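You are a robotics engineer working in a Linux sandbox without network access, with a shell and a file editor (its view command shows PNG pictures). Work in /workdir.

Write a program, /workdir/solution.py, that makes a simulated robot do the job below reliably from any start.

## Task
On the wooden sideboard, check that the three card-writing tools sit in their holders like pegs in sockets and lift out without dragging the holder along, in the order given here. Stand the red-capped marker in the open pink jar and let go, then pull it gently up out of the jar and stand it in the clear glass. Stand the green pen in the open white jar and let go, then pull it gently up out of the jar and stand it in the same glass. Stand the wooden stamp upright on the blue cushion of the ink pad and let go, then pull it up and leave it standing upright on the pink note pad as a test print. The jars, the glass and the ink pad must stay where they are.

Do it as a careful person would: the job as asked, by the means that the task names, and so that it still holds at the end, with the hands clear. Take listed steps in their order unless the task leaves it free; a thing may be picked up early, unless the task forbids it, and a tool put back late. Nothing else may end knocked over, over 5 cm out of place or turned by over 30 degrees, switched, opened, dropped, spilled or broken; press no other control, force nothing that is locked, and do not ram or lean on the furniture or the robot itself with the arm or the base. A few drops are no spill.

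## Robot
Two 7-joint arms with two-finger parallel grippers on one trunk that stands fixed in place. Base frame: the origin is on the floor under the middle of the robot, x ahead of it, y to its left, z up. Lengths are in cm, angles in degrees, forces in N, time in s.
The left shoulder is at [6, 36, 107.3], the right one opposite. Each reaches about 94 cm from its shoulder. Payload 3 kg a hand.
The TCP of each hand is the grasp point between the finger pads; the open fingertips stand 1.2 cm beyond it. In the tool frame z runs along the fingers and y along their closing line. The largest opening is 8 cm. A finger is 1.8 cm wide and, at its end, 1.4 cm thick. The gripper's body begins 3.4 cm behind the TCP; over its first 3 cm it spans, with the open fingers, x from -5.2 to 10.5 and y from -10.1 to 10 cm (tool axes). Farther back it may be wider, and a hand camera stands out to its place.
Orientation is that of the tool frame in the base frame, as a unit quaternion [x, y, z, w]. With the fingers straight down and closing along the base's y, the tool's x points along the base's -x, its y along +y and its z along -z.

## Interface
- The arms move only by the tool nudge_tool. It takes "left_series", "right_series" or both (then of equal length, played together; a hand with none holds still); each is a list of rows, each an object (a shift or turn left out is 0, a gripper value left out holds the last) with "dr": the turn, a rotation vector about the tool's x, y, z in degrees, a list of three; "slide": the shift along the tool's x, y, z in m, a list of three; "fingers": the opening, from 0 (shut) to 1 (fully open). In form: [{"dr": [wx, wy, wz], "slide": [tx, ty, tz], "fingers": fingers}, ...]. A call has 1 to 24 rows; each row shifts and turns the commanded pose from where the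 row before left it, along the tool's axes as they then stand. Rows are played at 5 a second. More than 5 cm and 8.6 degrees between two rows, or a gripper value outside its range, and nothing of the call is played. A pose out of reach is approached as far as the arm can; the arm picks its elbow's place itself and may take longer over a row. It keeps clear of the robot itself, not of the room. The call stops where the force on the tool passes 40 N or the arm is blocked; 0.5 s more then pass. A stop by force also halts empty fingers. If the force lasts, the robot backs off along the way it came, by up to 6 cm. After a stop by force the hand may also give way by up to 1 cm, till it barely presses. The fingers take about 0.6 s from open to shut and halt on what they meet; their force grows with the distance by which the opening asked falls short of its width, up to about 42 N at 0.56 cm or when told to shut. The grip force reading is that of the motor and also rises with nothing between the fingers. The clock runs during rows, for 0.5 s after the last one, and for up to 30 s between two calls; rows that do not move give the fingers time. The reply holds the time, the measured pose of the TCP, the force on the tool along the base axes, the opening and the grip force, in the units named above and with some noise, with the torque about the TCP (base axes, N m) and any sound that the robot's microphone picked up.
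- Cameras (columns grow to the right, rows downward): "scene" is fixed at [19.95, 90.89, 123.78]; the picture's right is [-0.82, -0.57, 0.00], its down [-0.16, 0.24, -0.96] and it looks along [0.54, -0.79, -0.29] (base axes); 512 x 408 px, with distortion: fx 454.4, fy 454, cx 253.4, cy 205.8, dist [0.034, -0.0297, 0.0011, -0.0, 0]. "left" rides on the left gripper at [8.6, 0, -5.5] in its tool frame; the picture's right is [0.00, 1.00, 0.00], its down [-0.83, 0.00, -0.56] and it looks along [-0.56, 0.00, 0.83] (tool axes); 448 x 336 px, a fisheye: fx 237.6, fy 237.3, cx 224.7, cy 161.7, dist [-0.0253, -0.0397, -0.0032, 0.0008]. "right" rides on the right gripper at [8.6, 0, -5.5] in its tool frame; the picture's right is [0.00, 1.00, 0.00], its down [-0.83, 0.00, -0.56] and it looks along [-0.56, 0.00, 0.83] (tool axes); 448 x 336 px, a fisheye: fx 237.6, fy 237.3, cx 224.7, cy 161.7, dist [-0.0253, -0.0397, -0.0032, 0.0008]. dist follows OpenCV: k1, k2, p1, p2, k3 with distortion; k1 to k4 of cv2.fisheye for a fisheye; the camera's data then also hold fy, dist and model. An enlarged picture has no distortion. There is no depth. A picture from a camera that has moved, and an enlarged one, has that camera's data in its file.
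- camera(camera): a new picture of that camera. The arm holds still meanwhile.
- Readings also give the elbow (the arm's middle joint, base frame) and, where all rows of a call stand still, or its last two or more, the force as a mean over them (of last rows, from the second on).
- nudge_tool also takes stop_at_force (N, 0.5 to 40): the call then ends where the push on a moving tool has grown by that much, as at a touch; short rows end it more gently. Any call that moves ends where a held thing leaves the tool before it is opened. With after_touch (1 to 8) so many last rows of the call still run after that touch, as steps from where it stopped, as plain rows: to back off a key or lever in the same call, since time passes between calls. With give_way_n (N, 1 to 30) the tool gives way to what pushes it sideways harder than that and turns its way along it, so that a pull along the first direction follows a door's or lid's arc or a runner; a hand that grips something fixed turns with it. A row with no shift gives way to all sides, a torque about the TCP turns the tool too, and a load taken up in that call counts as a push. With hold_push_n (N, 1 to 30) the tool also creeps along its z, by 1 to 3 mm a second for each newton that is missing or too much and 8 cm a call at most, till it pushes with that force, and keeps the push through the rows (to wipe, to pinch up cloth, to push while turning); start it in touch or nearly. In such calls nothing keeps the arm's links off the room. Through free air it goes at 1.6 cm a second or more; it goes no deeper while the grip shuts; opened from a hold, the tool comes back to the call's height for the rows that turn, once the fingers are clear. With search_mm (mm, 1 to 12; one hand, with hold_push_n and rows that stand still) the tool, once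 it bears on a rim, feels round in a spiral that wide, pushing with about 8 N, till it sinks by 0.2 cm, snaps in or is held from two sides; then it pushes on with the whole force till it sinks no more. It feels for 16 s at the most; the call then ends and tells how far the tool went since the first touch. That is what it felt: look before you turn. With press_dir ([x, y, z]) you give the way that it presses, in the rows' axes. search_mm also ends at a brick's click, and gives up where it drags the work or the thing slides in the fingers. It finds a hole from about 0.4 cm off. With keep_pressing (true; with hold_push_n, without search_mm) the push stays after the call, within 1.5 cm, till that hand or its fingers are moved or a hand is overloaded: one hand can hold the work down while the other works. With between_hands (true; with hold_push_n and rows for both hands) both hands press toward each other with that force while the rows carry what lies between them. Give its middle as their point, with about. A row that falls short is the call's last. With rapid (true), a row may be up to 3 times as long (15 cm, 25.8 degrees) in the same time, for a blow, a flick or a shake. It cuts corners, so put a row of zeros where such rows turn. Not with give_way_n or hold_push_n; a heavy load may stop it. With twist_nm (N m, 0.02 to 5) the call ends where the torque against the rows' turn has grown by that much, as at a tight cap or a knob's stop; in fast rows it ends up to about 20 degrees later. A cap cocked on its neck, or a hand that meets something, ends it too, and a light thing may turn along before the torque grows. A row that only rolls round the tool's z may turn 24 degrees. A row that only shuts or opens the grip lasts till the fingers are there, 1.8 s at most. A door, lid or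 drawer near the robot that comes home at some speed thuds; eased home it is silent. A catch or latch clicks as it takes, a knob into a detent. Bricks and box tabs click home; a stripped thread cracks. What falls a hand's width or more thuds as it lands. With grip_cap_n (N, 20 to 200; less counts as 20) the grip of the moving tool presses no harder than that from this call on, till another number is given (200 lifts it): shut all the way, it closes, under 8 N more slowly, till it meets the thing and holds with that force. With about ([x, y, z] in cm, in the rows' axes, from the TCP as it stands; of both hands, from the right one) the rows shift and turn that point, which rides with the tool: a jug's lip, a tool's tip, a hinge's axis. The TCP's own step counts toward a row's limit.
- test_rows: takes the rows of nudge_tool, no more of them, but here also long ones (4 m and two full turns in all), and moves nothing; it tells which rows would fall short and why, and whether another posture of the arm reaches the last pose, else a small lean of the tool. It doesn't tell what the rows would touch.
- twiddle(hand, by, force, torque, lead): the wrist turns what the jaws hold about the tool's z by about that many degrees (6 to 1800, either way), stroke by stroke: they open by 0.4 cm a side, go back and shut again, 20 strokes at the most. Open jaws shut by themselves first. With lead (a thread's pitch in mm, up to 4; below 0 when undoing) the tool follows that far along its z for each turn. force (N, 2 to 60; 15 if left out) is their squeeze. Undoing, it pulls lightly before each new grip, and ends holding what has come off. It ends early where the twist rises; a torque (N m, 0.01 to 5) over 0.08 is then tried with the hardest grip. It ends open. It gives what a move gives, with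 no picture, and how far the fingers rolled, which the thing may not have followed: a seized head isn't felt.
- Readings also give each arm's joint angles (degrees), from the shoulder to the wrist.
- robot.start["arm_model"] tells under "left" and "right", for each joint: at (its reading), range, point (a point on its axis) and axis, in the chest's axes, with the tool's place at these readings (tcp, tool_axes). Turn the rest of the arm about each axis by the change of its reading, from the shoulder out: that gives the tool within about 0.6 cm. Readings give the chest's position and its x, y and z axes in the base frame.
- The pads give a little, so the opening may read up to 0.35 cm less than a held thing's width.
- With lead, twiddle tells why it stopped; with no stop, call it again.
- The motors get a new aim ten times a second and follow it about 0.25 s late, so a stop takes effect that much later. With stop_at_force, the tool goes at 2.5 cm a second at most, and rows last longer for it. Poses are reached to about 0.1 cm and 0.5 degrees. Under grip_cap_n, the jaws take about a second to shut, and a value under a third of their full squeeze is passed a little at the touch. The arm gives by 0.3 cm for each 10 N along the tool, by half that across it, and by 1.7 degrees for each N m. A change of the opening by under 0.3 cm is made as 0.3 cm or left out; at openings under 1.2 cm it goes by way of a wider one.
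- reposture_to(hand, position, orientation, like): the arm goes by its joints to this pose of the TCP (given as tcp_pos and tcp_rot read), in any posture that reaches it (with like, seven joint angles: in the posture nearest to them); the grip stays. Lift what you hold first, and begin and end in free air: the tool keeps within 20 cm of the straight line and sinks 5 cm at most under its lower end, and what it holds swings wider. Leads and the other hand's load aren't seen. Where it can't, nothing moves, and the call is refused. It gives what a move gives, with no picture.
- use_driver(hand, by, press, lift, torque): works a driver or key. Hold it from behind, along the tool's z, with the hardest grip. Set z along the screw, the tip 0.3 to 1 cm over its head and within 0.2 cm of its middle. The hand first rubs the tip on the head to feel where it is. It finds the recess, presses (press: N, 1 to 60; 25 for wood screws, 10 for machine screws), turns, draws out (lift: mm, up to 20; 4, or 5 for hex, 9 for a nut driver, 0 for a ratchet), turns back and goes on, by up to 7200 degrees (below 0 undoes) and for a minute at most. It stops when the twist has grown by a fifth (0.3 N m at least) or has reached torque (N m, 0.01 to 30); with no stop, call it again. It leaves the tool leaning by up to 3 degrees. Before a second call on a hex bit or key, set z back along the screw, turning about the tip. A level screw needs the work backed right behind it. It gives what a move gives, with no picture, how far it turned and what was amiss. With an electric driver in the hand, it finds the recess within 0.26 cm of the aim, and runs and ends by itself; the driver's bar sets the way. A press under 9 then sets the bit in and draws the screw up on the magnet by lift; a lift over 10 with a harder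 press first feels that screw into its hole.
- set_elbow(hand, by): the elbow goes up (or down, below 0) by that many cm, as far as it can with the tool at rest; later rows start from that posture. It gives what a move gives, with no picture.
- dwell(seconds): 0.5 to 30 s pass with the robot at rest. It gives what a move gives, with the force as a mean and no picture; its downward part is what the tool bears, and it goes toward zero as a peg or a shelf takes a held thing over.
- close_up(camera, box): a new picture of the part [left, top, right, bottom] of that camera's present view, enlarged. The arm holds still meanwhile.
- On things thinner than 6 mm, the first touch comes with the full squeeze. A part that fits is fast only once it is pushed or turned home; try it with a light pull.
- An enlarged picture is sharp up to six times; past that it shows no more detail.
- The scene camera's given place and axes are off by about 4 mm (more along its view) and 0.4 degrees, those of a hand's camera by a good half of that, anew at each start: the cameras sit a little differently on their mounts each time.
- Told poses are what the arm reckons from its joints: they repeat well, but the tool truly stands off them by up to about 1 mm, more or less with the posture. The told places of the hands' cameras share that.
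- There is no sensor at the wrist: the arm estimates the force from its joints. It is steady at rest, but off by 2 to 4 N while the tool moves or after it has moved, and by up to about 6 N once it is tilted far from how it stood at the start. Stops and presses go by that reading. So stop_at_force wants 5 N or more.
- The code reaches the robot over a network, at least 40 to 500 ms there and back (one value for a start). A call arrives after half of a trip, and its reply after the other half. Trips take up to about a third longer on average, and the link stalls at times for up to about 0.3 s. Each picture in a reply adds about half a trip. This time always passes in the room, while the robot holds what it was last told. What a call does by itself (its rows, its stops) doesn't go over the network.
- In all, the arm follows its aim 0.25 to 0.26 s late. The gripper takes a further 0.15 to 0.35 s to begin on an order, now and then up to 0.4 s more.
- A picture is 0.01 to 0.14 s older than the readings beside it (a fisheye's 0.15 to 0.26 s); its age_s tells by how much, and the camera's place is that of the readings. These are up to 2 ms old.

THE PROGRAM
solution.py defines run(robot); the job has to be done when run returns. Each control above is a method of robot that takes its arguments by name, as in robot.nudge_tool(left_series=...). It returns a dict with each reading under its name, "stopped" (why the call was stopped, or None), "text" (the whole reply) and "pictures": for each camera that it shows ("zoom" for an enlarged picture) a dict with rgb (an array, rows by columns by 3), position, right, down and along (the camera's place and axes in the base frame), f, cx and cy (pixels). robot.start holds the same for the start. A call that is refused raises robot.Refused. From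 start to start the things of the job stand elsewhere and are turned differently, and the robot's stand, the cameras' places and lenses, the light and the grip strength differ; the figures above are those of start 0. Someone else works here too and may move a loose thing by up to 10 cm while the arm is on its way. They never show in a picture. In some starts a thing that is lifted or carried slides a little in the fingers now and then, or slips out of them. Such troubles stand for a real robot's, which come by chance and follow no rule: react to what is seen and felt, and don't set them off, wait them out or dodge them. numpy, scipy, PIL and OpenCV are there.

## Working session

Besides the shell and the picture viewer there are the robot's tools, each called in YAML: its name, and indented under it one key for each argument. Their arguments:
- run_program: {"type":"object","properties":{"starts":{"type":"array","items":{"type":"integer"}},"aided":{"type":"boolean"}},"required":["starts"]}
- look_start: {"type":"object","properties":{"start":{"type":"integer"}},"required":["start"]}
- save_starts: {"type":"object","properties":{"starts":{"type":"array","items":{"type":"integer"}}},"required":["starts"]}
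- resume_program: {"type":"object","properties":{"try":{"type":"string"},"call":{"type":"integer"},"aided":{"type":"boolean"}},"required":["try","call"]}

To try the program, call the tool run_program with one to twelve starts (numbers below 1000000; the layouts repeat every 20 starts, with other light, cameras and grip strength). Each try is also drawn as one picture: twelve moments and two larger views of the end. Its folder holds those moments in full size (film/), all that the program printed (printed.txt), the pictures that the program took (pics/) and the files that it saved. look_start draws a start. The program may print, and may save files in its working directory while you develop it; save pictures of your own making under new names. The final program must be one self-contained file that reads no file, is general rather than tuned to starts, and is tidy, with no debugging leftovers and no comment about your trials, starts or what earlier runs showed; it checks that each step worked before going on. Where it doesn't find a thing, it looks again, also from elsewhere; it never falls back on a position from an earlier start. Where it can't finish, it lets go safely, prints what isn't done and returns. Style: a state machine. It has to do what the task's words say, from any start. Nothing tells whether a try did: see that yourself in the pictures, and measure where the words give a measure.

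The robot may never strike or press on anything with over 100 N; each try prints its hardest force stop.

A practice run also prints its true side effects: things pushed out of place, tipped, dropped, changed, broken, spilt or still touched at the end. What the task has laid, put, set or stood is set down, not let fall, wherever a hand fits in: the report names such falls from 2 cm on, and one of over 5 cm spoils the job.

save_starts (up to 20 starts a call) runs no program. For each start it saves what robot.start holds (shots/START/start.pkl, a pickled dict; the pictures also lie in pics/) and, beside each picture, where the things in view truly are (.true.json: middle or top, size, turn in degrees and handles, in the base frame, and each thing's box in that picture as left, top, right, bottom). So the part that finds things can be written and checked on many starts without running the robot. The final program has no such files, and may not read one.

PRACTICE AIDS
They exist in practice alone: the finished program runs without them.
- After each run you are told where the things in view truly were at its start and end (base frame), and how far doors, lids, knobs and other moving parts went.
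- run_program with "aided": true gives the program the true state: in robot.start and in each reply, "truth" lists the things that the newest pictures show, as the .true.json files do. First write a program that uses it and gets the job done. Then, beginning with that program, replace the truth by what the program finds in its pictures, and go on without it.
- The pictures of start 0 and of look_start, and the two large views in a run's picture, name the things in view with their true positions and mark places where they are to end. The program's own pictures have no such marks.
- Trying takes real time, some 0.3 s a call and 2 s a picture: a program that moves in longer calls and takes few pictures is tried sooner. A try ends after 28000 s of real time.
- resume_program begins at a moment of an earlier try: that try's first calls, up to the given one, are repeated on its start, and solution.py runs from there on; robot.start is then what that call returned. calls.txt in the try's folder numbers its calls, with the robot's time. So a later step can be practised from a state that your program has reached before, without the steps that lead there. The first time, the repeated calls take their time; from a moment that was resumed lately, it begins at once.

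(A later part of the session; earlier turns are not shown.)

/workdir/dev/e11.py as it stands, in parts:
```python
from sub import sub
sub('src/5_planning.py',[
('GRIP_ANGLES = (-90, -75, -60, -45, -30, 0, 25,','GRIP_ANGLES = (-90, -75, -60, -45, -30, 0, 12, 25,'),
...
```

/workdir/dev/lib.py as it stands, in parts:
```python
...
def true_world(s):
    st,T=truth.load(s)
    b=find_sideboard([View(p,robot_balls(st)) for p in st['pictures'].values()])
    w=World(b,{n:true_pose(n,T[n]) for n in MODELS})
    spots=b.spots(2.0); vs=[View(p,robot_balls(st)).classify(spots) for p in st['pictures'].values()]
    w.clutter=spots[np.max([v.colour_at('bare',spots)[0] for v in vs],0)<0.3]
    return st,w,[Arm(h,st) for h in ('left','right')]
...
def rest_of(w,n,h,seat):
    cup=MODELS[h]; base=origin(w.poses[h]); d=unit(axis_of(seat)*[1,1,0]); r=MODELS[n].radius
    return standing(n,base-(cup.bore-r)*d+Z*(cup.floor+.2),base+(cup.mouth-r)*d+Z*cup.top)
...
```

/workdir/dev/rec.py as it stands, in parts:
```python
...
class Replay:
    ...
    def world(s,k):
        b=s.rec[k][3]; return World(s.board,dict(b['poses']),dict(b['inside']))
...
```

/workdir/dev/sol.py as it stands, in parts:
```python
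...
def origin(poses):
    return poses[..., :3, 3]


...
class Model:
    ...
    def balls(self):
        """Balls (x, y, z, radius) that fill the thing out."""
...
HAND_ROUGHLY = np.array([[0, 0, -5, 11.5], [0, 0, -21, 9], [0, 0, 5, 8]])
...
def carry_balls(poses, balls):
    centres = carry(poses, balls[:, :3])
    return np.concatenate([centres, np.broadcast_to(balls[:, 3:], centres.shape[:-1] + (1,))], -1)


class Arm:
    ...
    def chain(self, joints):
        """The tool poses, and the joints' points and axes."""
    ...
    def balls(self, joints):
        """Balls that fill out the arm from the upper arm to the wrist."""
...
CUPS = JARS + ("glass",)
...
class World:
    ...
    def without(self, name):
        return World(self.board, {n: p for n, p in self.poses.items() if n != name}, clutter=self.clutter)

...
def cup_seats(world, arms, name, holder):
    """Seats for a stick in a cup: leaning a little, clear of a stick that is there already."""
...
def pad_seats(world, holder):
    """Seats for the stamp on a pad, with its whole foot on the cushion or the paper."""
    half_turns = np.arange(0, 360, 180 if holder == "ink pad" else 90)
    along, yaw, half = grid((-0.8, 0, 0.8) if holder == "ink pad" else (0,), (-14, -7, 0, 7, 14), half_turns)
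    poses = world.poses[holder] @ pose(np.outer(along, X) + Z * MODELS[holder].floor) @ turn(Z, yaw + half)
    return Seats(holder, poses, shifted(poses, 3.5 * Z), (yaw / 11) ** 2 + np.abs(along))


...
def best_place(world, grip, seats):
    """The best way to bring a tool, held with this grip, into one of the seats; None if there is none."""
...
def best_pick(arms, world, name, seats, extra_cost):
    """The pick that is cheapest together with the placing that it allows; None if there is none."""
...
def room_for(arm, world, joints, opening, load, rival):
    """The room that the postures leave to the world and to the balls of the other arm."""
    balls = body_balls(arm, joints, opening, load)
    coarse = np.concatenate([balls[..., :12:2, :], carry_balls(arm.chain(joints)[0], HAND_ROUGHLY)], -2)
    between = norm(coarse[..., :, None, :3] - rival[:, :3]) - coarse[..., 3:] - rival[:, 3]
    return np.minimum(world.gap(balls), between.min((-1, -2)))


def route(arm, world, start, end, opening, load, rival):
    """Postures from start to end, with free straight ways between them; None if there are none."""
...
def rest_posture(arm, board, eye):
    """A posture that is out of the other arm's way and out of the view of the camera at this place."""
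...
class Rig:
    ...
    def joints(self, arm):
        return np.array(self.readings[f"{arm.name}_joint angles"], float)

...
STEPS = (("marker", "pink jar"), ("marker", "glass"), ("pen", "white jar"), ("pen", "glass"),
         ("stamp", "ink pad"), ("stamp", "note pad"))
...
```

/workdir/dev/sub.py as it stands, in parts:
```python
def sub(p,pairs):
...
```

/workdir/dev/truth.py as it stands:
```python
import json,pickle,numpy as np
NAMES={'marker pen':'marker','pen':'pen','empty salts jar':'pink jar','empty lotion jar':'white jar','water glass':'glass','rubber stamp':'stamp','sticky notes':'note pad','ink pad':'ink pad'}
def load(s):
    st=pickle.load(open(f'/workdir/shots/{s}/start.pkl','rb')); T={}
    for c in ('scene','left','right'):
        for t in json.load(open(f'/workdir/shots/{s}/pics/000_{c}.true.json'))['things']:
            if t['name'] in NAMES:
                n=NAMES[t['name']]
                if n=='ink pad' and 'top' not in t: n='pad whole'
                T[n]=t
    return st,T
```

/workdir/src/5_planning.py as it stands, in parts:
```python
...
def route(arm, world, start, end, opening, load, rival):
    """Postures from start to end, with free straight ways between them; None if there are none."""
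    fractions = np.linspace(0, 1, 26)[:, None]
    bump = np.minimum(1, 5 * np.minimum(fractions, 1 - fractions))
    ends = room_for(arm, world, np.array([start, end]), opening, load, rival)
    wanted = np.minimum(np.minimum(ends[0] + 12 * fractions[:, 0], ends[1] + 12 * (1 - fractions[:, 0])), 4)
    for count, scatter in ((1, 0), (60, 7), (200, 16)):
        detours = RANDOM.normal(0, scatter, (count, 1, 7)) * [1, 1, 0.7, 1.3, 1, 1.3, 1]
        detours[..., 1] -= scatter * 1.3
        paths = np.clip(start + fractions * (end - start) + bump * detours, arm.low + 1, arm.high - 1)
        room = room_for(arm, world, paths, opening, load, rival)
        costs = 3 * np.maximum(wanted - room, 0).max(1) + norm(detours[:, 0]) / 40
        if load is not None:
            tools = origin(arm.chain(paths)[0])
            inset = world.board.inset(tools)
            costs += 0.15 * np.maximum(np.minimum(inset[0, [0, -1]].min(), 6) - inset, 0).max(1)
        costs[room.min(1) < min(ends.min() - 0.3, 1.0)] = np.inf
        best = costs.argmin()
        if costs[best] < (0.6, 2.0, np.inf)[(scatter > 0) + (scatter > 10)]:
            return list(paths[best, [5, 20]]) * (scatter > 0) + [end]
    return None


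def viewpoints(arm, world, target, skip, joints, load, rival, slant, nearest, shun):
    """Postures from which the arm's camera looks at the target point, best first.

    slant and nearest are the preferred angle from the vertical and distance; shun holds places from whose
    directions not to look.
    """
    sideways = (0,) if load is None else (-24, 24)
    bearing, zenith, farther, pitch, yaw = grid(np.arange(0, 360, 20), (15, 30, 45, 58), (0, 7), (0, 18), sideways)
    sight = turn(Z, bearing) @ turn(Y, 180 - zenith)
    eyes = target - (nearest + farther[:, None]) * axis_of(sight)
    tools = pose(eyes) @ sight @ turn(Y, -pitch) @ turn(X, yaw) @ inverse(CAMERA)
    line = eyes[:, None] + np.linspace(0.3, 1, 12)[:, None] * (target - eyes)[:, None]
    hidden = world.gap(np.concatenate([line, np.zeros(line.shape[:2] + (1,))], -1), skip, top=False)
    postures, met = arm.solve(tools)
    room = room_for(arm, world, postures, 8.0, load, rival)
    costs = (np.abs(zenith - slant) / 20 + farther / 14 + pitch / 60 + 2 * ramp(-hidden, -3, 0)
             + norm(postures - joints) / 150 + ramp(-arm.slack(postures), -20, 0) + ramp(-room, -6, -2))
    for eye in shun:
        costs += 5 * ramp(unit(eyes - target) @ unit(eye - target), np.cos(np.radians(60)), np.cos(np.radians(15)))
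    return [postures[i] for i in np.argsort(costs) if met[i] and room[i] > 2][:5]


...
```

```bash
cd /workdir; cat src/8_lookout.py; sed -n 170,182p runs/017_start80/calls.txt | cut -c1-400
```

```text
class Lookout:
    """Keeps the world up to date with the cameras."""

    def __init__(self, rig):
        self.rig = rig
        views = [rig.view(rig.robot.start["pictures"], camera) for camera in ("scene", "left", "right")]
        self.world = World(find_sideboard(views))
        self.first_views = [view.classify(self.world.board.spots(2.0)) for view in views]
        self.blur = {}          # grows with how far off, and how flat, the view was that each pose comes from
        self.proof = {}         # the close views of the things whose pose is sure
        self.doubted = {}       # where a tool wasn't confirmed; if it is measured there again, that holds

    def note(self, name, sighting, blur=np.inf):
        """Takes the sighting for the thing's pose. What stands in or on it has moved along."""
        world = self.world
        shift = origin(sighting.pose) - origin(world.poses.get(name, sighting.pose))
        if norm(shift) > 1.2:
            self.proof.pop(name, None)
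            for guest in world.guests(name):
                world.poses[guest] = shifted(world.poses[guest], shift)
                self.proof.pop(guest, None)
        world.poses[name], world.inside[name], self.blur[name] = sighting.pose, sighting.holder, blur

    def forget(self, name):
        """Drops what is known of the thing, and of what stands in or on it."""
        for thing in [name] + self.world.guests(name):
            for record in (self.world.poses, self.world.inside, self.proof):
                record.pop(thing, None)

    def survey(self):
        """Finds all things roughly, and the cups, which the arms have to keep clear of, exactly."""
        for name in CUPS + PADS + TOOLS:
            sighting = best_sighting(self.first_views, self.world, name)
            if sighting.score > FAINT:
                self.note(name, sighting)
        for name in CUPS:
            self.find(name)
        self.tell_jars_apart()
        spots = self.world.board.spots(2.0)
        self.world.clutter = spots[np.max([view.colour_at("bare", spots)[0] for view in self.first_views], 0) < 0.3]
        self.rig.camera_errors["scene"] = aim_error(self.first_views[0], {cup: self.world.poses[cup] for cup in CUPS})

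    def tell_jars_apart(self):
        pink, white = (redness(self.proof[jar], self.world.poses[jar]) for jar in JARS)
        if pink < white:
            for record in (self.world.poses, self.blur, self.proof):
                record[JARS[0]], record[JARS[1]] = record[JARS[1]], record[JARS[0]]

    def picture(self, camera):
        return self.rig.photo(camera).classify(self.world.board.spots(2.0))

    def past_load(self, view):
        load = self.rig.load
        return view.behind(carry_balls(self.rig.tool(load.arm), load.balls())) if load else view

    def follow(self, view, names):
        """Sharpens the poses of the things that the view shows, and notes those that were moved."""
        world = self.world
        for name in [name for name in CUPS + PADS + TOOLS if name in names and name in world.poses]:
            where, holder = world.poses[name], world.inside[name]
            views = unhidden([self.past_load(view)], world, name)
            offset = view.eye - origin(where)
            blur = max(norm(offset), 22) ** 2 / max(offset[2], 1)
            here = before = graded(views, world, name, where, holder)
            plain = here.seen > 0.6 and norm(offset) / view.picture["f"] < 0.27 and unit(offset)[2] > 0.25
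            if not plain or at_rest(world, name, where, holder) is None:
                continue
            as_good = blur < 1.5 * self.blur[name]
            if here.score < CLEAR or as_good:
                here = refined(views, world, name, where, holder, 0.4)
            if here.score < CLEAR:
                there = best_sighting(views, world, name)
                if there.score > max(CLEAR + 0.1, here.score + 0.3):
                    self.proof.pop(name, None)
                    self.note(name, there)
            elif here.score > CLEAR + 0.15 and (blur < self.blur[name] or as_good and here.score > before.score + 0.25):
                self.note(name, here, blur)

    def confirm(self, name, view):
        """Whether this closer view still shows the tool where it was; its pose is then corrected."""
        world = self.world
        if name not in self.proof:
            return False
        where, holder, views = world.poses[name], world.inside[name], unhidden([view], world, name)
        earlier = self.proof[name] if at_rest(world, name, where, holder) is None else []
        here = refined(views + earlier, world, name, where, holder, 0.4)
        alone = graded(views, world, name, here.pose, holder)
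        if alone.score > 0.5 and apart(here.pose, where)[1] < 10:
            self.note(name, here, 20)
        elif alone.seen > 0.4 and norm(origin(where) - self.doubted.get(name, np.inf)) > 1.0:
            self.doubted[name] = origin(where)
            del self.proof[name]
        return name in self.proof

    def watch(self, names, in_free_air=True):
        """Sees if these things are still in their places, and how the tool lies in the fingers. Returns the views."""
        rig, load = self.rig, self.rig.load
        views = [self.picture(load.arm.name), self.picture("scene")]
        if not rig.holds(load):
            raise Setback(f"the {load.name} slipped out")
        if in_free_air:
            load.hand = in_hand(views, load, rig.tool(load.arm))
        for view in views:
            self.follow(view, names)
        return [self.past_load(view) for view in views]

    def in_place(self, name, views):
        """Whether one of the views shows the holder where it is believed to be."""
        world = self.world
        return any(graded([view], world, name, world.poses[name], None).score > FAINT
                   for view in unhidden(views, world, name))

    def look_at(self, point, name, slant, nearest, shun):
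        """A picture of this point from a good side, not from the directions of the places to shun."""
        rig, world = self.rig, self.world
        arms = sorted(rig.arms, key=lambda arm: norm(arm.shoulder - point) - 14 * (arm is rig.active))
        skip = [name, world.inside.get(name)] + world.guests(name)
        for arm in [rig.load.arm] if rig.load else arms:
            rig.take_turn(arm, world)
            postures = viewpoints(arm, world, point, skip, rig.joints(arm), rig.load_balls(arm), rig.rival(arm),
                                  slant, nearest, shun)
            if postures:
                rig.travel(arm, world, postures)
                view = self.picture(arm.name)
                self.follow(view, set(world.poses) - {name})
                return self.past_load(view)
        raise Setback(f"no camera can be brought near the {name}")

    def measure(self, name):
        """Looks at the thing from close by till its pose is sure. False if it isn't about there."""
        world, views, misses = self.world, [], 0
        while len(views) < 4 and misses < 3:
            where = world.poses[name]
            standing_up = world.inside[name] in CUPS
            point = origin(where) + 3 * Z * (standing_up or name in CUPS + ("stamp",))
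            slant = 50 if standing_up else 38 if name in CUPS + ("stamp",) else 15
            end_on = [point + origin(where) - foot_of(name, where)] if standing_up else []
            views.append(self.look_at(point, name, slant, 24, [view.eye for view in views] + end_on))
            latest = unhidden(views[-2:], world, name)
            sighting = best_sighting(latest, world, name)
            if sighting.score < FAINT:
                misses += 1
                continue
            self.note(name, sighting)
            level = at_rest(world, name, sighting.pose, sighting.holder) is not None
            enough = len(views) > 1 or (level and sighting.score > (0.85 if name == "stamp" else CLEAR))
            if enough and sighting.score > CLEAR - 0.06 * (len(views) - 1) and apart(sighting.pose, where)[0] < 6:
                self.note(name, refined(latest, world, name, sighting.pose, sighting.holder, 0.3), 34)
                self.proof[name] = latest
                return True
        return False

    def find(self, name):
        """Makes sure of the thing's pose. Where it isn't at its last place, looks all over the sideboard."""
        world, decoys = self.world, []
        if name in world.poses and self.measure(name):
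            return
        last = origin(world.poses.get(name, world.board.frame))
        stations = carry(world.board.frame, np.array(
            [[-22, y, 0] for y in np.arange(world.board.ends[1] - 14, -50, -26)]))
        views = []
        for station in 2 * sorted(stations, key=lambda station: norm(station - last)):
            self.forget(name)
            earlier = [views[-len(stations)].eye] if len(views) >= len(stations) else []
            views.append(self.look_at(station, name, 20, 40, earlier))
            sighting = best_sighting([views[-1], self.past_load(self.picture("scene"))], world, name, decoys)
            if sighting.score > FAINT:
                self.note(name, sighting)
                if self.measure(name):
                    return
                decoys.append(origin(sighting.pose))
        self.forget(name)
        raise Missing(name)


170 350.2 s camera
171 354.4 s nudge_tool
172 356.8 s nudge_tool
173 359.1 s nudge_tool
174 363.6 s nudge_tool
175 363.7 s camera
176 364.0 s camera
177 366.4 s reposture_to
178 367.1 s reposture_to
179 369.0 s nudge_tool
180 371.2 s reposture_to
181 371.4 s camera
182 375.1 s reposture_to
```

```bash
cd /workdir; cat dev/p1.py; cat dev/lib.py; cat dev/sub.py; sed -n 1,60p src/2_models.py
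```

```text
from lib import *
def one(s):
    st,w,arms=true_world(s)
    return '%2d'%s+plan_all(w,arms)
if __name__=='__main__':
    from multiprocessing import Pool
    cv2.setNumThreads(1)
    for o in Pool(2).imap(one,range(int(sys.argv[1]),int(sys.argv[2]))): print(o,flush=True)
import glob,sys,types
sys.path.insert(0,'/workdir/dev')
def source(): return ''.join(open(f).read() for f in sorted(glob.glob('/workdir/src/*.py')))
open('/workdir/dev/sol.py','w').write(source())
from sol import *
import truth, pickle, time
def tool_of(r,h): return pose(r[h+'_tcp_pos'],Rotation.from_quat(r[h+'_tcp_rot']).as_matrix())
def robot_balls(st,r=None):
    r=r or st
    return np.vstack([b for h in ('left','right') for b in (Arm(h,st).balls(np.array(r[h+'_joint angles'])),carry_balls(tool_of(r,h),hand_balls(r[h+'_grip_width'])))])
def true_pose(n,t,H=82.0):
    c=np.array(t.get('centre',t.get('top')),float); c[2]=H
    return pose(c)@turn(Z,t['yaw'])@MODELS[n].restings[0]
def true_world(s):
    st,T=truth.load(s)
    b=find_sideboard([View(p,robot_balls(st)) for p in st['pictures'].values()])
    w=World(b,{n:true_pose(n,T[n]) for n in MODELS})
    spots=b.spots(2.0); vs=[View(p,robot_balls(st)).classify(spots) for p in st['pictures'].values()]
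    w.clutter=spots[np.max([v.colour_at('bare',spots)[0] for v in vs],0)<0.3]
    return st,w,[Arm(h,st) for h in ('left','right')]
def describe(g):
    f=g[:3,:3].T@-Z
    return 's%.1f b%d'%(g[2,3],round(np.degrees(np.arctan2(f[0],f[2]))))
def rest_of(w,n,h,seat):
    cup=MODELS[h]; base=origin(w.poses[h]); d=unit(axis_of(seat)*[1,1,0]); r=MODELS[n].radius
    return standing(n,base-(cup.bore-r)*d+Z*(cup.floor+.2),base+(cup.mouth-r)*d+Z*cup.top)
def plan_steps(w,arms,steps,tries=4):
    out=''
    for n,h in steps:
        for k in range(tries):
            t=time.time()
            seats=cup_seats(w,arms,n,h) if h in CUPS else pad_seats(w,h)
            p=best_pick(arms,w,n,seats,lambda p:0)
            if p is None:
                s2=spare_seats(w,arms,n,w.poses[h]); p2=best_pick(arms,w,n,s2,lambda p:0)
                if p2 is None: return out+' |FAIL '+n+' '+h
                pl=best_place(w,p2.grip,s2); w.poses[n]=pl.seat; w.inside.pop(n,None)
                r=at_rest(w,n,pl.seat,None); w.poses[n]=pl.seat if r is None else r
                out+=' |STAGE %s w%.1f %s %.1f+%.1f ->%s %s %.0fs'%(p2.grip.arm.name[0],p2.grip.handle.width,describe(p2.grip.hand),p2.cost,pl.cost,origin(pl.seat).round()[:2],'up' if axis_of(pl.seat)[2]>.9 else 'lying',time.time()-t); continue
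            pl=best_place(w,p.grip,seats)
            out+=' |%s w%.1f %s %.1f+%.1f %.0fs'%(p.grip.arm.name[0],p.grip.handle.width,describe(p.grip.hand),p.cost,pl.cost,time.time()-t)
            w.poses[n]=rest_of(w,n,h,pl.seat) if h in CUPS else pl.seat; w.inside[n]=h
            break
        else: return out+' |FAIL(loop) '+n+' '+h
    return out
def plan_all(w,arms): return plan_steps(w,arms,STEPS)
def sub(p,pairs):
    p='/workdir/'+p; s=open(p).read()
    for a,b in pairs:
        if isinstance(a,tuple):
            i=s.index(a[0]); j=s.index(a[1],i) if a[1] else len(s); s=s[:i]+b+s[j:]
        else:
            assert s.count(a)==1,(p,a,s.count(a)); s=s.replace(a,b)
    open(p,'w').write(s)
# -------------------------------------------------------------------------------- the things

COLOURS = ("red", "white", "green", "dark", "blue", "pink", "wood", "grey", "bare", "light", "any")
FIXED, FACING, MIRRORED = range(3)


def edge(colour, point, along, depth, radius=0.0, half=(0, 0, 0), frame=FIXED):
    """One sample of an outline. Seen from the camera, the colour lies left of along, up to the given depth.

    The outline of a solid depends on where it is seen from. So the point is pushed outward by a
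    radius, or to the corner of a box with these half sizes. A FACING sample is given with x toward
    the camera; so is a MIRRORED one, but with x away from a camera that lies below it.
    """
    return [*point, *along, *half, radius, depth, frame, COLOURS.index(colour)]


def midpoints(low, high, step):
    count = max(1, round((high - low) / step))
    return low + (np.arange(count) + 0.5) * (high - low) / count


def flanks(colour, bottom, top, radius, top_radius=None, step=0.5):
    """Both sides of a cylinder or cone about z."""
    heights = midpoints(bottom, top, step)
    radii = np.interp(heights, (bottom, top), (radius, top_radius or radius))
    return [edge(colour, Z * height, Z * sign, r, r) for height, r in zip(heights, radii) for sign in (-1, 1)]


def arc(colour, height, radius, first, last, step=12, depth=2.0, sense=1, frame=MIRRORED):
    """A part of a circle about z, between two angles from the way to the camera."""
    return [edge(colour, radius * compass(angle) + Z * height, sense * compass(angle + 90), depth, frame=frame)
            for angle in midpoints(first, last, step)]


def end_face(colour, height, outward, radius, depth=2.0):
    return arc(colour, height, radius, 90 * outward + 15, 90 * outward + 165, 30, depth)


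def band(colour, height, outward, radius):
    """Where a colour ends along a cylinder."""
    return arc(colour, height, radius, -45, 45, 30, sense=-outward, frame=FACING)


def rim(colour, height, radius, width):
    """A thin line round z that stands out against both of its sides."""
    return [sample for sense in (1, -1)
            for sample in arc(colour, height, radius + sense * width / 2, 0, 360, 12, width / 2, sense)]


def dome(colour, height, radius):
    """The upper half of a ball."""
    return [edge(colour, Z * height, np.sin(a) * unit(Z - X) - np.cos(a) * Y, radius, radius, frame=MIRRORED)
            for a in np.radians(midpoints(-90, 90, 15))]


def block(colour, centre, half, step=0.8):
    """The outline of a box; with no thickness, that of its top."""
    return [edge(colour, centre + offset * along, sign * along, min(half[:2]), half=half * (1 - along))
            for along, reach in zip((X, Y, Z), half) if reach
            for offset in midpoints(-reach, reach, step) for sign in (-1, 1)]
```

```bash
cd /workdir; cat src/1_geometry.py src/3_arm.py; sed -n 60,180p src/2_models.py
```

```text
"""Tries a marker, a pen and a stamp in their holders on a sideboard.

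Each tool is set into its first holder, let go, looked at, pulled out again and left in its
second one. Things are found by fitting their outlines to the camera pictures; grips and paths
are chosen with a model of the arms and of all that stands on the sideboard.

Lengths are in cm and angles in degrees. Poses are 4 x 4 matrices in the base frame, and most
functions take whole stacks of them.
"""
import collections
import copy
import enum
import itertools
from dataclasses import dataclass, field

import cv2
import numpy as np
from scipy.spatial.transform import Rotation


# ---------------------------------------------------------------------------------- geometry

X, Y, Z = np.eye(3)


def norm(v):
    return np.linalg.norm(v, axis=-1)


def unit(v):
    return v / (norm(v)[..., None] + 1e-12)


def ramp(value, low, high):
    return np.clip((value - low) / (high - low), 0, 1)


def compass(degrees):
    """Level unit vectors with these bearings."""
    a = np.radians(degrees)
    return np.stack([np.cos(a), np.sin(a), 0 * a], -1)


def bearing_of(v):
    return np.degrees(np.arctan2(v[..., 1], v[..., 0]))


def pose(position=(0, 0, 0), rotation=np.eye(3)):
    position = np.asarray(position, float)
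    out = np.zeros(np.broadcast_shapes(position.shape[:-1], rotation.shape[:-2]) + (4, 4))
    out[..., :3, :3], out[..., :3, 3], out[..., 3, 3] = rotation, position, 1
    return out


def rotation(vector):
    """Rotation matrices for rotation vectors."""
    vector = np.asarray(vector, float)
    matrices = Rotation.from_rotvec(vector.reshape(-1, 3), degrees=True).as_matrix()
    return matrices.reshape(vector.shape + (3,))


def rotation_vector(matrix):
    vectors = Rotation.from_matrix(matrix.reshape(-1, 3, 3)).as_rotvec(degrees=True)
    return vectors.reshape(matrix.shape[:-1])


def turn(axis, degrees):
    return pose(rotation=rotation(np.asarray(degrees, float)[..., None] * axis))


def aimed(position, direction):
    """Poses whose z is swung from the vertical to this direction by the shortest way."""
    direction = unit(direction)
    angle = np.degrees(np.arccos(np.clip(direction[..., 2:], -1, 1)))
    return pose(position, rotation(unit(np.cross(Z, direction) + 1e-9 * X) * angle))


def origin(poses):
    return poses[..., :3, 3]


def axis_of(poses):
    return poses[..., :3, 2]


def shifted(poses, by):
    return pose(origin(poses) + by, poses[..., :3, :3])


def inverse(poses):
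    back = poses[..., :3, :3].swapaxes(-1, -2)
    return pose(-(back @ poses[..., :3, 3:])[..., 0], back)


def carry(poses, points):
    """Points (..., m, 3) given in the frames of the poses, in the base frame."""
    return points @ poses[..., :3, :3].swapaxes(-1, -2) + poses[..., None, :3, 3]


def blend(start, end, fractions):
    """Poses on the straight way from start to end."""
    fractions = np.asarray(fractions, float)[:, None]
    swing = rotation_vector(end[:3, :3] @ start[:3, :3].T)
    return pose(origin(start) + fractions * (origin(end) - origin(start)),
                rotation(fractions * swing) @ start[:3, :3])


def apart(a, b):
    """The distance and the angle between two poses."""
    swing = rotation_vector(a[..., :3, :3] @ b[..., :3, :3].swapaxes(-1, -2))
    return norm(origin(a) - origin(b)), norm(swing)


def grid(*ranges):
    """All combinations of the values, as one array for each range."""
    return [g.ravel() for g in np.meshgrid(*ranges, indexing="ij")]


# ---------------------------------------------------------------------------------- the arms

PAD = 0.3            # the middle of the finger pads, beyond the TCP
FINGERTIPS = np.array([[x, y, 1.2] for x in (-0.9, 0.9) for y in (-1, 1)])
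PALM = np.array(
    [[x, y, -4.3, 0.9] for x in (-1.0, 1.0) for y in np.linspace(-9.2, 9.2, 13)]
    + [[0, y, z, r] for z, r in ((-6.4, 2.5), (-8.6, 2.9)) for y in np.linspace(-7.6, 7.6, 7)]
    + [[-4.3, y, z, 1.1] for y in (-1.6, 0, 1.6) for z in (-5.2, -7.6)]
    + [[9.3, 0, -6.6, 2.1], [6.8, 0, -7.9, 1.0], [4.8, 0, -8.9, 1.0]]
    + [[0, y, -12.4, 3.2] for y in (-6.4, 6.4)] + [[0, 0, z, 4.9] for z in (-13, -19, -25)])
HAND_ROUGHLY = np.array([[0, 0, -5, 11.5], [0, 0, -21, 9], [0, 0, 5, 8]])
FINGER_EDGE = np.array([[0.76, 2.79, -1.97], [0.61, 1.74, -0.21], [0.61, 1.7, 1.24],      # round its bright part,
                        [0.61, 1.15, 1.28], [0.61, 1.13, -0.25], [-1.19, 1.13, -0.25]])   # from the pad's face
CAMERA = pose([8.6, 0, -5.5], rotation(Y * -34.2))


def hand_balls(opening):
    """Balls (x, y, z, radius) that fill out the hand, in the tool frame."""
    finger = np.array([[x, y, z, 0.55] for x in (-0.35, 0.35) for y in (0.55, 0.9) for z in (0.65, -0.3)]
                      + [[0, 1.4, -1.4, 0.9], [0, 1.8, -2.6, 1.0]]) + [0, opening / 2, 0, 0]
    return np.vstack([finger, finger * [1, -1, 1, 1], PALM])


def carry_balls(poses, balls):
    centres = carry(poses, balls[:, :3])
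    return np.concatenate([centres, np.broadcast_to(balls[:, 3:], centres.shape[:-1] + (1,))], -1)


class Arm:
    """The kinematics of one arm, for stacks of joint angles."""

    def __init__(self, name, start):
        model = start["arm_model"][name]
        chest, axes = np.array(start["chest position"]), np.array(start["chest axes"])
        self.name = name
        self.at = np.array(model["at"])
        self.low, self.high = np.array(model["range"]).T
        self.axes = unit(np.array(model["axis"]) @ axes)
        self.points = chest + np.array(model["point"]) @ axes
        tool_axes = Rotation.from_matrix((np.array(model["tool_axes"]) @ axes).T).as_matrix()
        self.tool = pose(chest + np.array(model["tcp"]) @ axes, tool_axes)
        self.shoulder = self.points[0]
        self.crosses = np.cross(np.eye(3), self.axes[:, None])

    def chain(self, joints):
        """The tool poses, and the joints' points and axes."""
        angles = np.radians(joints - self.at)[..., None, None]
        turned, shift = np.eye(3), np.zeros(joints.shape[:-1] + (3,))
        points, axes = [], []
        for i, k in enumerate(self.crosses):
            a = angles[..., i, :, :]
            points.append(turned @ self.points[i] + shift)
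            turned = turned @ (np.eye(3) + np.sin(a) * k + (1 - np.cos(a)) * (k @ k))
            axes.append(turned @ self.axes[i])
            shift = points[-1] - turned @ self.points[i]
        return pose(shift, turned) @ self.tool, np.stack(points, -2), np.stack(axes, -2)

    def balls(self, joints):
        """Balls that fill out the arm from the upper arm to the wrist."""
        _, points, axes = self.chain(joints)
        shoulder, upper, elbow, wrist = (points[..., i, :] for i in (1, 2, 3, 4))
        back = axes[..., 4, :] * np.sign(self.axes[4] @ (self.points[3] - self.points[4]))
        side = axes[..., 5, :] * -np.sign(self.shoulder[1])      # the forearm's strut is on its inner side
        parts = [((shoulder + upper) / 2, 7), (upper, 6.5), (elbow + 4 * side, 6.5), (elbow - 4 * side, 6.5)]
        parts += [(wrist + d * back, 5.6) for d in (22, 29, 36)]
        parts += [(wrist + d * back + s * side, r) for d, s, r in
                  ((0, -1.2, 5.3), (0, 4, 5), (0, 9, 5), (8, 8.3, 4), (16, 7, 4))]
        return np.stack([np.concatenate([c, np.full(c.shape[:-1] + (1,), r)], -1) for c, r in parts], -2)

    def follow(self, goals, joints, rounds=12, relax=0.0):
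        """The joint angles for the goals, from near the given ones, and which goals are met.

        With relax the spare freedom is used to come to an easy, elbow-up posture.
        """
        easy = np.array([0, 0, 1, 0, 1, 0, 0])
        for left in range(rounds, -1, -1):
            tool, points, axes = self.chain(joints)
            swing = rotation_vector(goals[:, :3, :3] @ tool[:, :3, :3].swapaxes(1, 2))
            error = np.hstack([(origin(goals) - origin(tool)) / 25, np.radians(swing)])
            if left == 0:
                return joints, (norm(error[:, :3]) < 0.1 / 25) & (norm(swing) < 0.5)
            jacobian = np.concatenate([np.cross(axes, origin(tool)[:, None] - points) / 25, axes], -1)
            strain = ramp(joints, self.high - 35, self.high) - ramp(-joints, -self.low - 35, -self.low)
            drift = -(relax if left > 4 else 0) * (easy * np.radians(joints) * 0.4 + strain)
            error *= np.minimum(1, 0.6 / (norm(error)[:, None] + 1e-9))
            error -= np.einsum("nji,nj->ni", jacobian, drift)
            square = jacobian.swapaxes(1, 2) @ jacobian + 0.002 * np.eye(6)
            step = (jacobian @ np.linalg.solve(square, error[..., None]))[..., 0] + drift
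            joints = np.clip(joints + np.degrees(step), self.low + 3, self.high - 3)

    def solve(self, goals):
        """Easy joint angles for the goals, and which goals are met."""
        wrist = origin(goals) - 21 * axis_of(goals) - self.shoulder
        stretch = ramp(norm(wrist), 40, 80)
        joints = np.zeros((len(goals), 7))
        joints[:, 0] = np.degrees(np.arctan2(wrist[:, 1], wrist[:, 0])) * np.sign(self.axes[0, 2])
        joints[:, 1], joints[:, 3], joints[:, 5] = 60 * stretch - 5, 140 - 85 * stretch, 45
        tool, _, axes = self.chain(joints)
        wanted = rotation(np.degrees(np.cross(axis_of(goals), axis_of(tool)))) @ goals[:, :3, :3]
        roll = (rotation_vector(wanted @ tool[:, :3, :3].swapaxes(1, 2)) * axes[:, 6]).sum(1)
        middle = (self.low[6] + self.high[6]) / 2
        joints[:, 6] = np.clip((roll - middle + 180) % 360 + middle - 180, self.low[6], self.high[6])
        return self.follow(goals, joints, rounds=22, relax=0.3)

    def slack(self, joints):
        """How far the postures are from the joints' limits and from a stretched elbow."""
        room = np.minimum(joints - self.low, self.high - joints).min(-1)
        return np.minimum(room, joints[..., 3] - 24)


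            for offset in midpoints(-reach, reach, step) for sign in (-1, 1)]


@dataclass
class Model:
    """The looks and the shape of a thing, in a frame whose z runs along its axis."""
    outline: list
    key: tuple                # a colour, and a point of the thing that has it
    cylinders: list           # radius, bottom, top
    boxes: list = ()          # centre, half sizes
    symmetry: float = 0       # the turn after which it looks the same on the table; 0 for any
    restings: tuple = (pose(),)      # the poses in which it can rest on the origin, the usual one first
    floor: float = 0.0        # holders: the height at which a tool stands in or on it,
    mouth: float = 0.0        # the inner radius at the rim
    bore: float = 0.0         # and that at the floor,
    opaque: float = 0.0       # and up to where it hides what stands in it

    def __post_init__(self):
        self.outline = np.array(self.outline, float)

    @property
    def radius(self):
        return self.cylinders[0][0]

    @property
    def bottom(self):
        return self.cylinders[0][1]

    @property
    def top(self):
        return self.cylinders[0][2]

    def balls(self):
        """Balls (x, y, z, radius) that fill the thing out."""
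        balls = [[0, 0, z, r] for r, low, high in self.cylinders
                 for z in np.linspace(low + r, high - r, 2 + int((high - low) / 1.2))]
        for centre, half in self.boxes:
            r = half[2]
            xs, ys = grid(*(np.linspace(r - h, h - r, 1 + int(h / r)) for h in half[:2]))
            balls += [[centre[0] + x, centre[1] + y, centre[2], r] for x, y in zip(xs, ys)]
        return np.array(balls, float)

    def distance(self, points):
        """The signed distance from the thing of points in its own frame."""
        radial = np.hypot(points[..., 0], points[..., 1])
        excess = [np.stack([radial - r, np.abs(points[..., 2] - (low + high) / 2) - (high - low) / 2], -1)
                  for r, low, high in self.cylinders]
        excess += [np.abs(points - centre) - half for centre, half in self.boxes]
        return np.min([norm(np.maximum(e, 0)) + np.minimum(e.max(-1), 0) for e in excess], 0)

    def gap(self, balls):
        """The least distance from the thing of each set of balls in its own frame."""
        return (self.distance(balls[..., :3]) - balls[..., 3]).min(-1)


JAR = Model(
    arc("white", 6.9, 2.58, 90, 270) + rim("light", 6.9, 2.44, 0.28) + flanks("white", 4.6, 5.6, 3.0, step=0.2)
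    + flanks("any", 0.4, 4.6, 3.0) + arc("any", 0.1, 2.9, -78, 78),
    ("white", Z * 5.6), [(3.0, 0, 6.9)], floor=0.4, mouth=2.3, bore=2.7, opaque=6.9)
MODELS = {
    "marker": Model(
        flanks("red", -6.7, -6.0, 0.85) + flanks("white", -5.8, 1.7, 0.87) + flanks("red", 2.3, 6.6, 0.9)
        + end_face("red", -6.75, -1, 0.78, 0.4) + end_face("red", 6.72, 1, 0.82)
        + band("white", -5.95, -1, 0.87) + band("white", 1.87, 1, 0.87) + band("red", 2.12, -1, 0.9),
        ("red", Z * 4.4), [(0.9, -6.75, 6.75)], symmetry=360, restings=(aimed(Z * 0.9, X),)),
    "pen": Model(
        flanks("green", -6.0, 2.2, 0.5) + flanks("dark", 2.4, 5.4, 0.5) + flanks("any", 5.6, 6.6, 0.3, 0.15)
        + end_face("green", -6.2, -1, 0.42) + band("green", 2.3, 1, 0.5) + band("dark", 5.5, 1, 0.4),
        ("green", Z * -3.0), [(0.5, -7.1, 7.1)], symmetry=360, restings=(aimed(Z * 0.5, X),)),
    "stamp": Model(
        block("wood", Z * 1.17, (3.1, 1.45, 0.85), 0.5) + flanks("wood", 2.9, 4.1, 0.74)
        + flanks("wood", 4.1, 6.0, 0.74, 1.42, 0.4) + dome("wood", 6.25, 1.42),
        ("wood", Z * 6.2), [(0.7, 0, 7.7), (1.42, 4.86, 7.7)], [(Z * 1.05, (3.1, 1.45, 1.05))], symmetry=360,
        restings=(pose(), aimed(Z * 1.45, X) @ turn(Z, 90), aimed(Z * 3.65, X - 0.38 * Z))),
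    "pink jar": JAR,
    "white jar": JAR,
    "glass": Model(
        rim("any", 9.1, 3.9, 0.3) + flanks("grey", 1.2, 4.5, 3.5, 3.6) + flanks("any", 4.5, 9.0, 3.8, 4.0, 0.9)
        + arc("grey", 1.1, 3.55, -78, 78) + arc("grey", 4.55, 3.42, 102, 258),
        ("grey", Z * 2.8), [(4.0, 0, 9.2)], floor=1.2, mouth=3.7, bore=3.2, opaque=4.5),
    "ink pad": Model(
        block("blue", Z * 1.3, (4.85, 2.95, 0)) + block("dark", np.array([0, 7.2, 0.4]), (5.3, 3.4, 0), 1.6),
        ("blue", Z * 1.4), [], [(Z * 0.8, (5.5, 3.6, 0.8)), (np.array([0, 7.2, 0.4]), (5.5, 3.6, 0.4))],
        symmetry=360, floor=1.4),
    "note pad": Model(
        block("pink", Z * 0.95, (3.8, 3.8, 0)), ("pink", Z * 1.0), [], [(Z * 0.5, (3.8, 3.8, 0.5))],
        symmetry=90, floor=1.0),
}


@dataclass
class Sideboard:
    """The top of the sideboard. Its frame lies on the back edge, with x toward the wall."""
    frame: np.ndarray
    ends: tuple
    HEIGHT = 82.0
    DEPTH = 44.4
    WALL = 2.5       # the least room behind the back edge
    REACH = 85.0     # the far end lies beyond the arms' reach

    @property
    def height(self):
        return self.frame[2, 3]

    @property
    def bearing(self):
        return bearing_of(self.frame[:3, 0])

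    def local(self, points):
        return (points - origin(self.frame)) @ self.frame[:3, :3]

    def inset(self, points):
        """How far inside the edges of the top the points lie, seen from above."""
        x, y, _ = np.moveaxis(self.local(points), -1, 0)
        return np.min([-x, x + self.DEPTH, y - self.ends[0], self.ends[1] - y], 0)

    def spots(self, step):
        x, y = grid(np.arange(-self.DEPTH, 0, step), np.arange(*self.ends, step))
        return carry(self.frame, np.stack([x, y, 0 * x], -1))
```

```bash
cd /workdir; export OMP_NUM_THREADS=1; cp -r src src_bak5
cat > dev/p6.py <<'E'
# caches the carries of all layouts
from lib import *
def one(s):
    st,w,arms=true_world(s); out=[]
    eye=np.array(st['pictures']['scene']['position'])
    for n,h in STEPS:
        seats=cup_seats(w,arms,n,h) if h in CUPS else pad_seats(w,h)
        p=best_pick(arms,w,n,seats,lambda p:0)
        if p is None: break
        pl=best_place(w,p.grip,seats); arm=p.grip.arm; o=arms[arm is arms[0]]
        q=rest_posture(o,w.board,eye); rival=np.vstack([o.balls(q),carry_balls(o.chain(q)[0],HAND_ROUGHLY)])
        out.append((s,n,h,arm,copy.deepcopy(w.without(n)),p.joints[-1],pl.joints,p.grip.handle.width,p.grip.balls(),rival))
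        w.poses[n]=rest_of(w,n,h,pl.seat) if h in CUPS else pl.seat; w.inside[n]=h
    return out
if __name__=='__main__':
    from multiprocessing import Pool
    cv2.setNumThreads(1)
    pickle.dump(sum(Pool(2).map(one,range(20)),[]),open('/workdir/dev/carries.pkl','wb'))
E
cat > dev/p7.py <<'E'
from lib import *
rows=[]
for s,n,h,arm,w,a,b,op,load,rival in pickle.load(open('/workdir/dev/carries.pkl','rb')):
    t=time.time(); way=route(arm,w,a,b,op,load,rival); t=time.time()-t
    if way is None: print('none',s,n,h); continue
    pts=[a]+way; path=np.vstack([np.linspace(p,q,12) for p,q in zip(pts,pts[1:])])
    T=arm.chain(path)[0]; tools=origin(T); lo=carry_balls(T,load); low=(lo[...,2]-lo[...,3]).min(1)-82
    inset=w.board.inset(tools); room=room_for(arm,w,path,op,load,rival)
    rows.append((n=='stamp',low.max(),low.max()-max(low[0],low[-1]),inset.min(),min(inset[0],inset[-1])-inset.min(),room.min(),room[3:-3].min() if len(way)==1 else room[11:25].min(),len(way),t))
R=np.array(rows,float)
for k in (0,1):
    r=R[R[:,0]==k]; print('stamp' if k else 'sticks',len(r))
    for i,name in enumerate('height extra inset inset_loss room midroom n time'.split(),1): print('  %-10s'%name,np.percentile(r[:,i],[0,10,50,90,100]).round(1))
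E
cd dev; time python3 p6.py; python3 p7.py
```

```text
sticks 80
  height     [13.2 14.3 18.5 25.6 31.1]
  extra      [ 2.6  4.1  8.2 14.5 20.1]
  inset      [ 0.2  2.6  7.1 12.9 16.9]
  inset_loss [0.  0.  0.  0.6 3.6]
  room       [1.6 2.5 2.5 2.5 2.5]
  midroom    [ 4.2  5.1  7.4 12.2 21.5]
  n          [3. 3. 3. 3. 3.]
  time       [0.1 0.1 0.1 0.1 0.1]
stamp 40
  height     [ 9.1 10.4 14.3 18.6 25.8]
  extra      [ 0.   0.   4.5  9.5 15.4]
  inset      [ 2.2  3.9  8.1 13.4 18. ]
  inset_loss [0.  0.  0.  1.5 2.6]
  room       [3.3 3.3 3.4 3.5 3.5]
  midroom    [ 5.   5.8  8.7 14.1 16.4]
  n          [1. 1. 3. 3. 3.]
  time       [0.  0.  0.1 0.1 0.1]
real	0m40.979s
user	1m11.786s
sys	0m1.216s
```

```bash
cd /workdir/dev; export OMP_NUM_THREADS=1
python3 - <<'E'
from sub import sub
sub('src/5_planning.py',[
("""    for count, scatter in ((1, 0), (60, 7), (200, 16)):
""","""    best, least = None, np.inf
    for count, scatter, good in ((1, 0, 0.6), (60, 2.5, 0.8), (60, 7, 2.5), (200, 16, np.inf)):
"""),
(("        if load is not None:\n            tools = origin(arm.chain(paths)[0])","def viewpoints"),
"""        if load is not None:      # a tool is carried no higher than need be, and away from the edges
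            tools = origin(arm.chain(paths)[0])
            inset, height = world.board.inset(tools), tools[..., 2]
            costs += 0.15 * np.maximum(np.minimum(inset[0, [0, -1]].min(), 12) - inset, 0).max(1)
            costs += 0.08 * (height.max(1) - height[0, [0, -1]].max())
        costs[room.min(1) < min(ends.min() - 0.3, 1.0)] = np.inf
        if costs.min() < least:
            best, least = list(paths[costs.argmin(), [5, 20]]) * (scatter > 0) + [end], costs.min()
        if least < good:
            break
    return best


""")])
E
python3 p7.py; sed -n '/^def route/,/^def viewpoints/p' ../src/5_planning.py
```

```text
sticks 80
  height     [11.7 13.1 14.6 17.8 24.9]
  extra      [ 2.1  2.7  3.6  8.1 15.6]
  inset      [ 0.2  2.6  7.2 13.1 17. ]
  inset_loss [0.  0.  0.  0.1 1. ]
  room       [1.6 2.5 2.5 2.5 2.5]
  midroom    [4.  4.4 5.4 7.4 9.2]
  n          [3. 3. 3. 3. 3.]
  time       [0.1 0.1 0.1 0.2 0.2]
stamp 40
  height     [ 9.1  9.7 10.4 11.1 14.8]
  extra      [0.  0.  0.7 1.5 4.4]
  inset      [ 2.2  3.9  8.6 14.6 19.7]
  inset_loss [0.  0.  0.  0.  1.4]
  room       [3.3 3.3 3.4 3.5 3.5]
  midroom    [4.2 5.6 6.1 6.9 7.7]
  n          [1. 1. 3. 3. 3.]
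  time       [0.  0.  0.1 0.1 0.2]
def route(arm, world, start, end, opening, load, rival):
    """Postures from start to end, with free straight ways between them; None if there are none."""
    fractions = np.linspace(0, 1, 26)[:, None]
    bump = np.minimum(1, 5 * np.minimum(fractions, 1 - fractions))
    ends = room_for(arm, world, np.array([start, end]), opening, load, rival)
    wanted = np.minimum(np.minimum(ends[0] + 12 * fractions[:, 0], ends[1] + 12 * (1 - fractions[:, 0])), 4)
    best, least = None, np.inf
    for count, scatter, good in ((1, 0, 0.6), (60, 2.5, 0.8), (60, 7, 2.5), (200, 16, np.inf)):
        detours = RANDOM.normal(0, scatter, (count, 1, 7)) * [1, 1, 0.7, 1.3, 1, 1.3, 1]
        detours[..., 1] -= scatter * 1.3
        paths = np.clip(start + fractions * (end - start) + bump * detours, arm.low + 1, arm.high - 1)
        room = room_for(arm, world, paths, opening, load, rival)
        costs = 3 * np.maximum(wanted - room, 0).max(1) + norm(detours[:, 0]) / 40
        if load is not None:      # a tool is carried no higher than need be, and away from the edges
            tools = origin(arm.chain(paths)[0])
            inset, height = world.board.inset(tools), tools[..., 2]
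            costs += 0.15 * np.maximum(np.minimum(inset[0, [0, -1]].min(), 12) - inset, 0).max(1)
            costs += 0.08 * (height.max(1) - height[0, [0, -1]].max())
        costs[room.min(1) < min(ends.min() - 0.3, 1.0)] = np.inf
        if costs.min() < least:
            best, least = list(paths[costs.argmin(), [5, 20]]) * (scatter > 0) + [end], costs.min()
        if least < good:
            break
    return best


def viewpoints(arm, world, target, skip, joints, load, rival, slant, nearest, shun):
```

```bash
cd /workdir; dev/inc 017_start89 14 8 | cut -c1-170 | head -90
```

```text
 25.4 c9 note pen score 1.21 seen 0.6 blur 49 err [-0.3 0.1 0. ] yaw -50/-51 slope 0/0
 25.4 c9 note glass score 1.05 seen 1.0 blur inf err [ 0.1 -0.2 0. ]
 25.4 c9 measured glass True
 25.4 c9 redness [0.22, -0.01]
 25.4 c9 CHOOSE ('marker', 'pink jar')
 28.4 c11 note marker score 1.24 seen 1.0 blur inf err [ 0.1 -0.2 0. ] yaw -117/-118 slope 0/0
 28.4 c11 note marker score 1.23 seen 1.0 blur 34 err [ 0.1 -0.2 0. ] yaw -117/-118 slope 0/0
 28.4 c11 measured marker True
 28.4 c11 pick left s4.7 b60 w 1.8 cost 0.3 open 5.0 flip 0
 28.4 c11 APPROACH ('marker', 'pink jar')
 33.7 c14 note marker score 1.22 seen 1.0 blur 20 err [ 0.2 -0.1 0. ] yaw -116/-118 slope 0/0
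 33.7 c14 GRASP ('marker', 'pink jar')
 33.7 c15 TRUTH marker moved 6.2 [57.7 29.9 82.9] -> [58.7 23.8 82.9] yaw -118.0 -116.0 tilt 0
 37.3 c16 stopped: row 5 (left hand): the force on the tool changed by as much as was asked
 39.0 c16 !!! SETBACK GRASP the hand met something on its way to the marker
 39.0 c16 RECOVER ('marker', 'pink jar')
 42.9 c17 CHOOSE ('marker', 'pink jar')
 44.7 c19 note marker score 1.20 seen 1.0 blur inf err [ 0.1 -0.1 0. ] yaw -115/-116 slope 0/0
 44.7 c19 note pink jar score 1.12 seen 1.0 blur inf err [ 0. -0. 0.]
 44.7 c19 measured pink jar True
 47.7 c21 note marker score 1.25 seen 1.0 blur inf err [ 0.1 -0.1 0. ] yaw -115/-116 slope 0/0
 47.7 c21 note marker score 1.25 seen 1.0 blur 34 err [ 0.1 -0.1 0. ] yaw -115/-116 slope 0/0
 47.7 c21 measured marker True
--
 104.7 c53 note stamp score 0.95 seen 0.8 blur 68 err [ 0.4 -0.2 0. ] dyaw 0 tilt 0/0
 104.7 c53 note marker in pink jar score 1.07 seen 3.0 blur 20 err [ 0.1 -0.2 -0.1] yaw -147/-148 slope 61/71
 104.7 c53 GRASP ('marker', 'glass')
 113.2 c56 width 1.8 force 35.6 plan err [ 0.2 -0. -0.1] yaw -147/-146 slope 61/70
 113.2 c56 LIFT ('marker', 'glass')
 119.5 c58 INSPECT ('marker', 'glass')
 119.5 c60 in hand w 1.77 s4.8 b12 err [ 0. -0.1 -0.2] yaw kept
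 119.5 c60 CARRY ('marker', 'glass')
 131.1 c66 in hand w 1.77 s4.8 b12 err [-0.1 0.1 -0.1] yaw kept
 131.1 c66 place 0.1 glass SET_DOWN
 131.1 c66 SET_DOWN ('marker', 'glass')
 138.9 c69 stopped: row 11 (left hand): the force on the tool changed by as much as was asked
 141.7 c71 note glass score 0.76 seen 0.4 blur inf err [3. 3.5 0. ]
 141.7 c71 note glass score 0.95 seen 0.8 blur inf err [-0. -0.8 0. ]
 149.8 c72 !!! SETBACK SET_DOWN the marker didn't come to rest where it should
 149.8 c72 RECOVER ('marker', 'glass')
 150.7 c75 in hand w 1.77 s4.8 b12 err [-0.1 0.1 -0.1] yaw kept
 150.7 c75 CARRY ('marker', 'glass')
 157.0 c79 note glass score 1.11 seen 1.0 blur inf err [ 0. -0.2 0. ]
 157.0 c79 measured glass True
 162.2 c84 in hand w 1.75 s4.8 b12 err [-0.1 0. -0. ] yaw kept
 162.2 c84 place 0.1 glass SET_DOWN
 162.2 c84 SET_DOWN ('marker', 'glass')
```

```bash
cd /workdir; dev/inc 017_start73 8 6 | cut -c1-170 | head -70
```

```text
 32.3 c11 note marker score 1.21 seen 1.0 blur inf err [-0.3 -0. 0. ] yaw 42/43 slope 0/0
 32.3 c11 note marker score 1.21 seen 1.0 blur 34 err [-0.3 -0. 0. ] yaw 42/43 slope 0/0
 32.3 c11 measured marker True
 32.3 c11 pick right s4.7 b60 w 1.8 cost 0.3 open 5.0 flip 0
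 32.3 c11 APPROACH ('marker', 'pink jar')
 37.0 c14 note marker score 1.23 seen 1.0 blur 20 err [-0.2 0.1 0. ] yaw 42/43 slope 0/0
 37.0 c14 GRASP ('marker', 'pink jar')
 37.0 c15 TRUTH marker moved 5.9 [ 59.7 -27.1 82.9] -> [ 56. -31.7 82.9] yaw 43.0 42.0 tilt 0
 45.3 c17 !!! SETBACK GRASP the fingers closed to 1.0 cm, which isn't the marker
 45.3 c17 RECOVER ('marker', 'pink jar')
 50.9 c19 CHOOSE ('marker', 'pink jar')
 53.3 c21 note marker score 1.24 seen 1.0 blur inf err [-0.2 0. 0. ] yaw 42/42 slope 0/0
 53.3 c21 note pink jar score 1.08 seen 1.0 blur inf err [-0.1 0. 0. ]
 53.3 c21 measured pink jar True
 56.5 c23 note marker score 1.23 seen 1.0 blur inf err [-0.2 0.1 0. ] yaw 42/42 slope 0/0
--
 56.5 c23 measured marker True
 56.5 c23 pick right s4.6 b80 w 1.8 cost 0.9 open 5.0 flip 0
 56.5 c23 APPROACH ('marker', 'pink jar')
 61.4 c26 note marker score 1.24 seen 0.9 blur 20 err [-0.1 0.1 0. ] yaw 42/42 slope 0/0
 61.4 c26 GRASP ('marker', 'pink jar')
 69.4 c29 width 1.92 force 19.6 plan err [-0.2 0. -0.1] yaw 42/44 slope 0/1
 69.4 c29 LIFT ('marker', 'pink jar')
 69.4 c30 stopped: row 7 (right hand): the held thing left the tool
 71.1 c30 !!! SETBACK LIFT the right hand ended 6.2 cm and 0 degrees short (row 7 (right hand): the held thing left the tool
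 71.1 c30 RECOVER ('marker', 'pink jar')
 71.1 c30 note marker score 0.00 seen 0.0 blur inf err [ 0.2 -0.4 -0.1] yaw 0/42 slope 0/36
 76.7 c32 CHOOSE ('marker', 'pink jar')
 78.1 c34 note marker score 1.21 seen 1.0 blur 32 err [-0. -0.4 -0.1] yaw 39/42 slope 0/36
 78.1 c34 note pink jar score 1.07 seen 1.0 blur inf err [-0.1 -0.1 0. ]
 78.1 c34 measured pink jar True
--
 136.1 c68 measured glass True
 136.1 c68 pick right s4.8 b25 w 1.8 cost 0.9 open 5.0 flip 1
 136.1 c68 APPROACH ('marker', 'glass')
 140.5 c71 note marker in pink jar score 1.19 seen 3.0 blur 20 err [ 0.1 -0.2 -0.2] yaw 178/178 slope -63/61
 140.5 c71 GRASP ('marker', 'glass')
 149.0 c74 width 1.63 force 20.7 plan err [ 0. -0.1 -0.1] yaw 178/178 slope -63/61
 149.0 c74 LIFT ('marker', 'glass')
 149.0 c75 stopped: row 18 (right hand): the held thing left the tool
 153.1 c75 !!! SETBACK LIFT the right hand ended 3.7 cm and 0 degrees short (row 18 (right hand): the held thing left the tool
 153.1 c75 RECOVER ('marker', 'glass')
 153.1 c75 note marker score 0.00 seen 0.0 blur inf err [ 0.4 -0.2 -6.4] yaw 0/23 slope 0/90
 154.7 c76 CHOOSE ('marker', 'glass')
 156.8 c78 note glass score 1.01 seen 1.0 blur inf err [ 0.1 -0. 0. ]
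 156.8 c78 measured glass True
 159.4 c80 note marker in pink jar score 0.89 seen 1.0 blur inf err [-0.6 0.3 0.1] yaw 141/-6 slope -83/90
```

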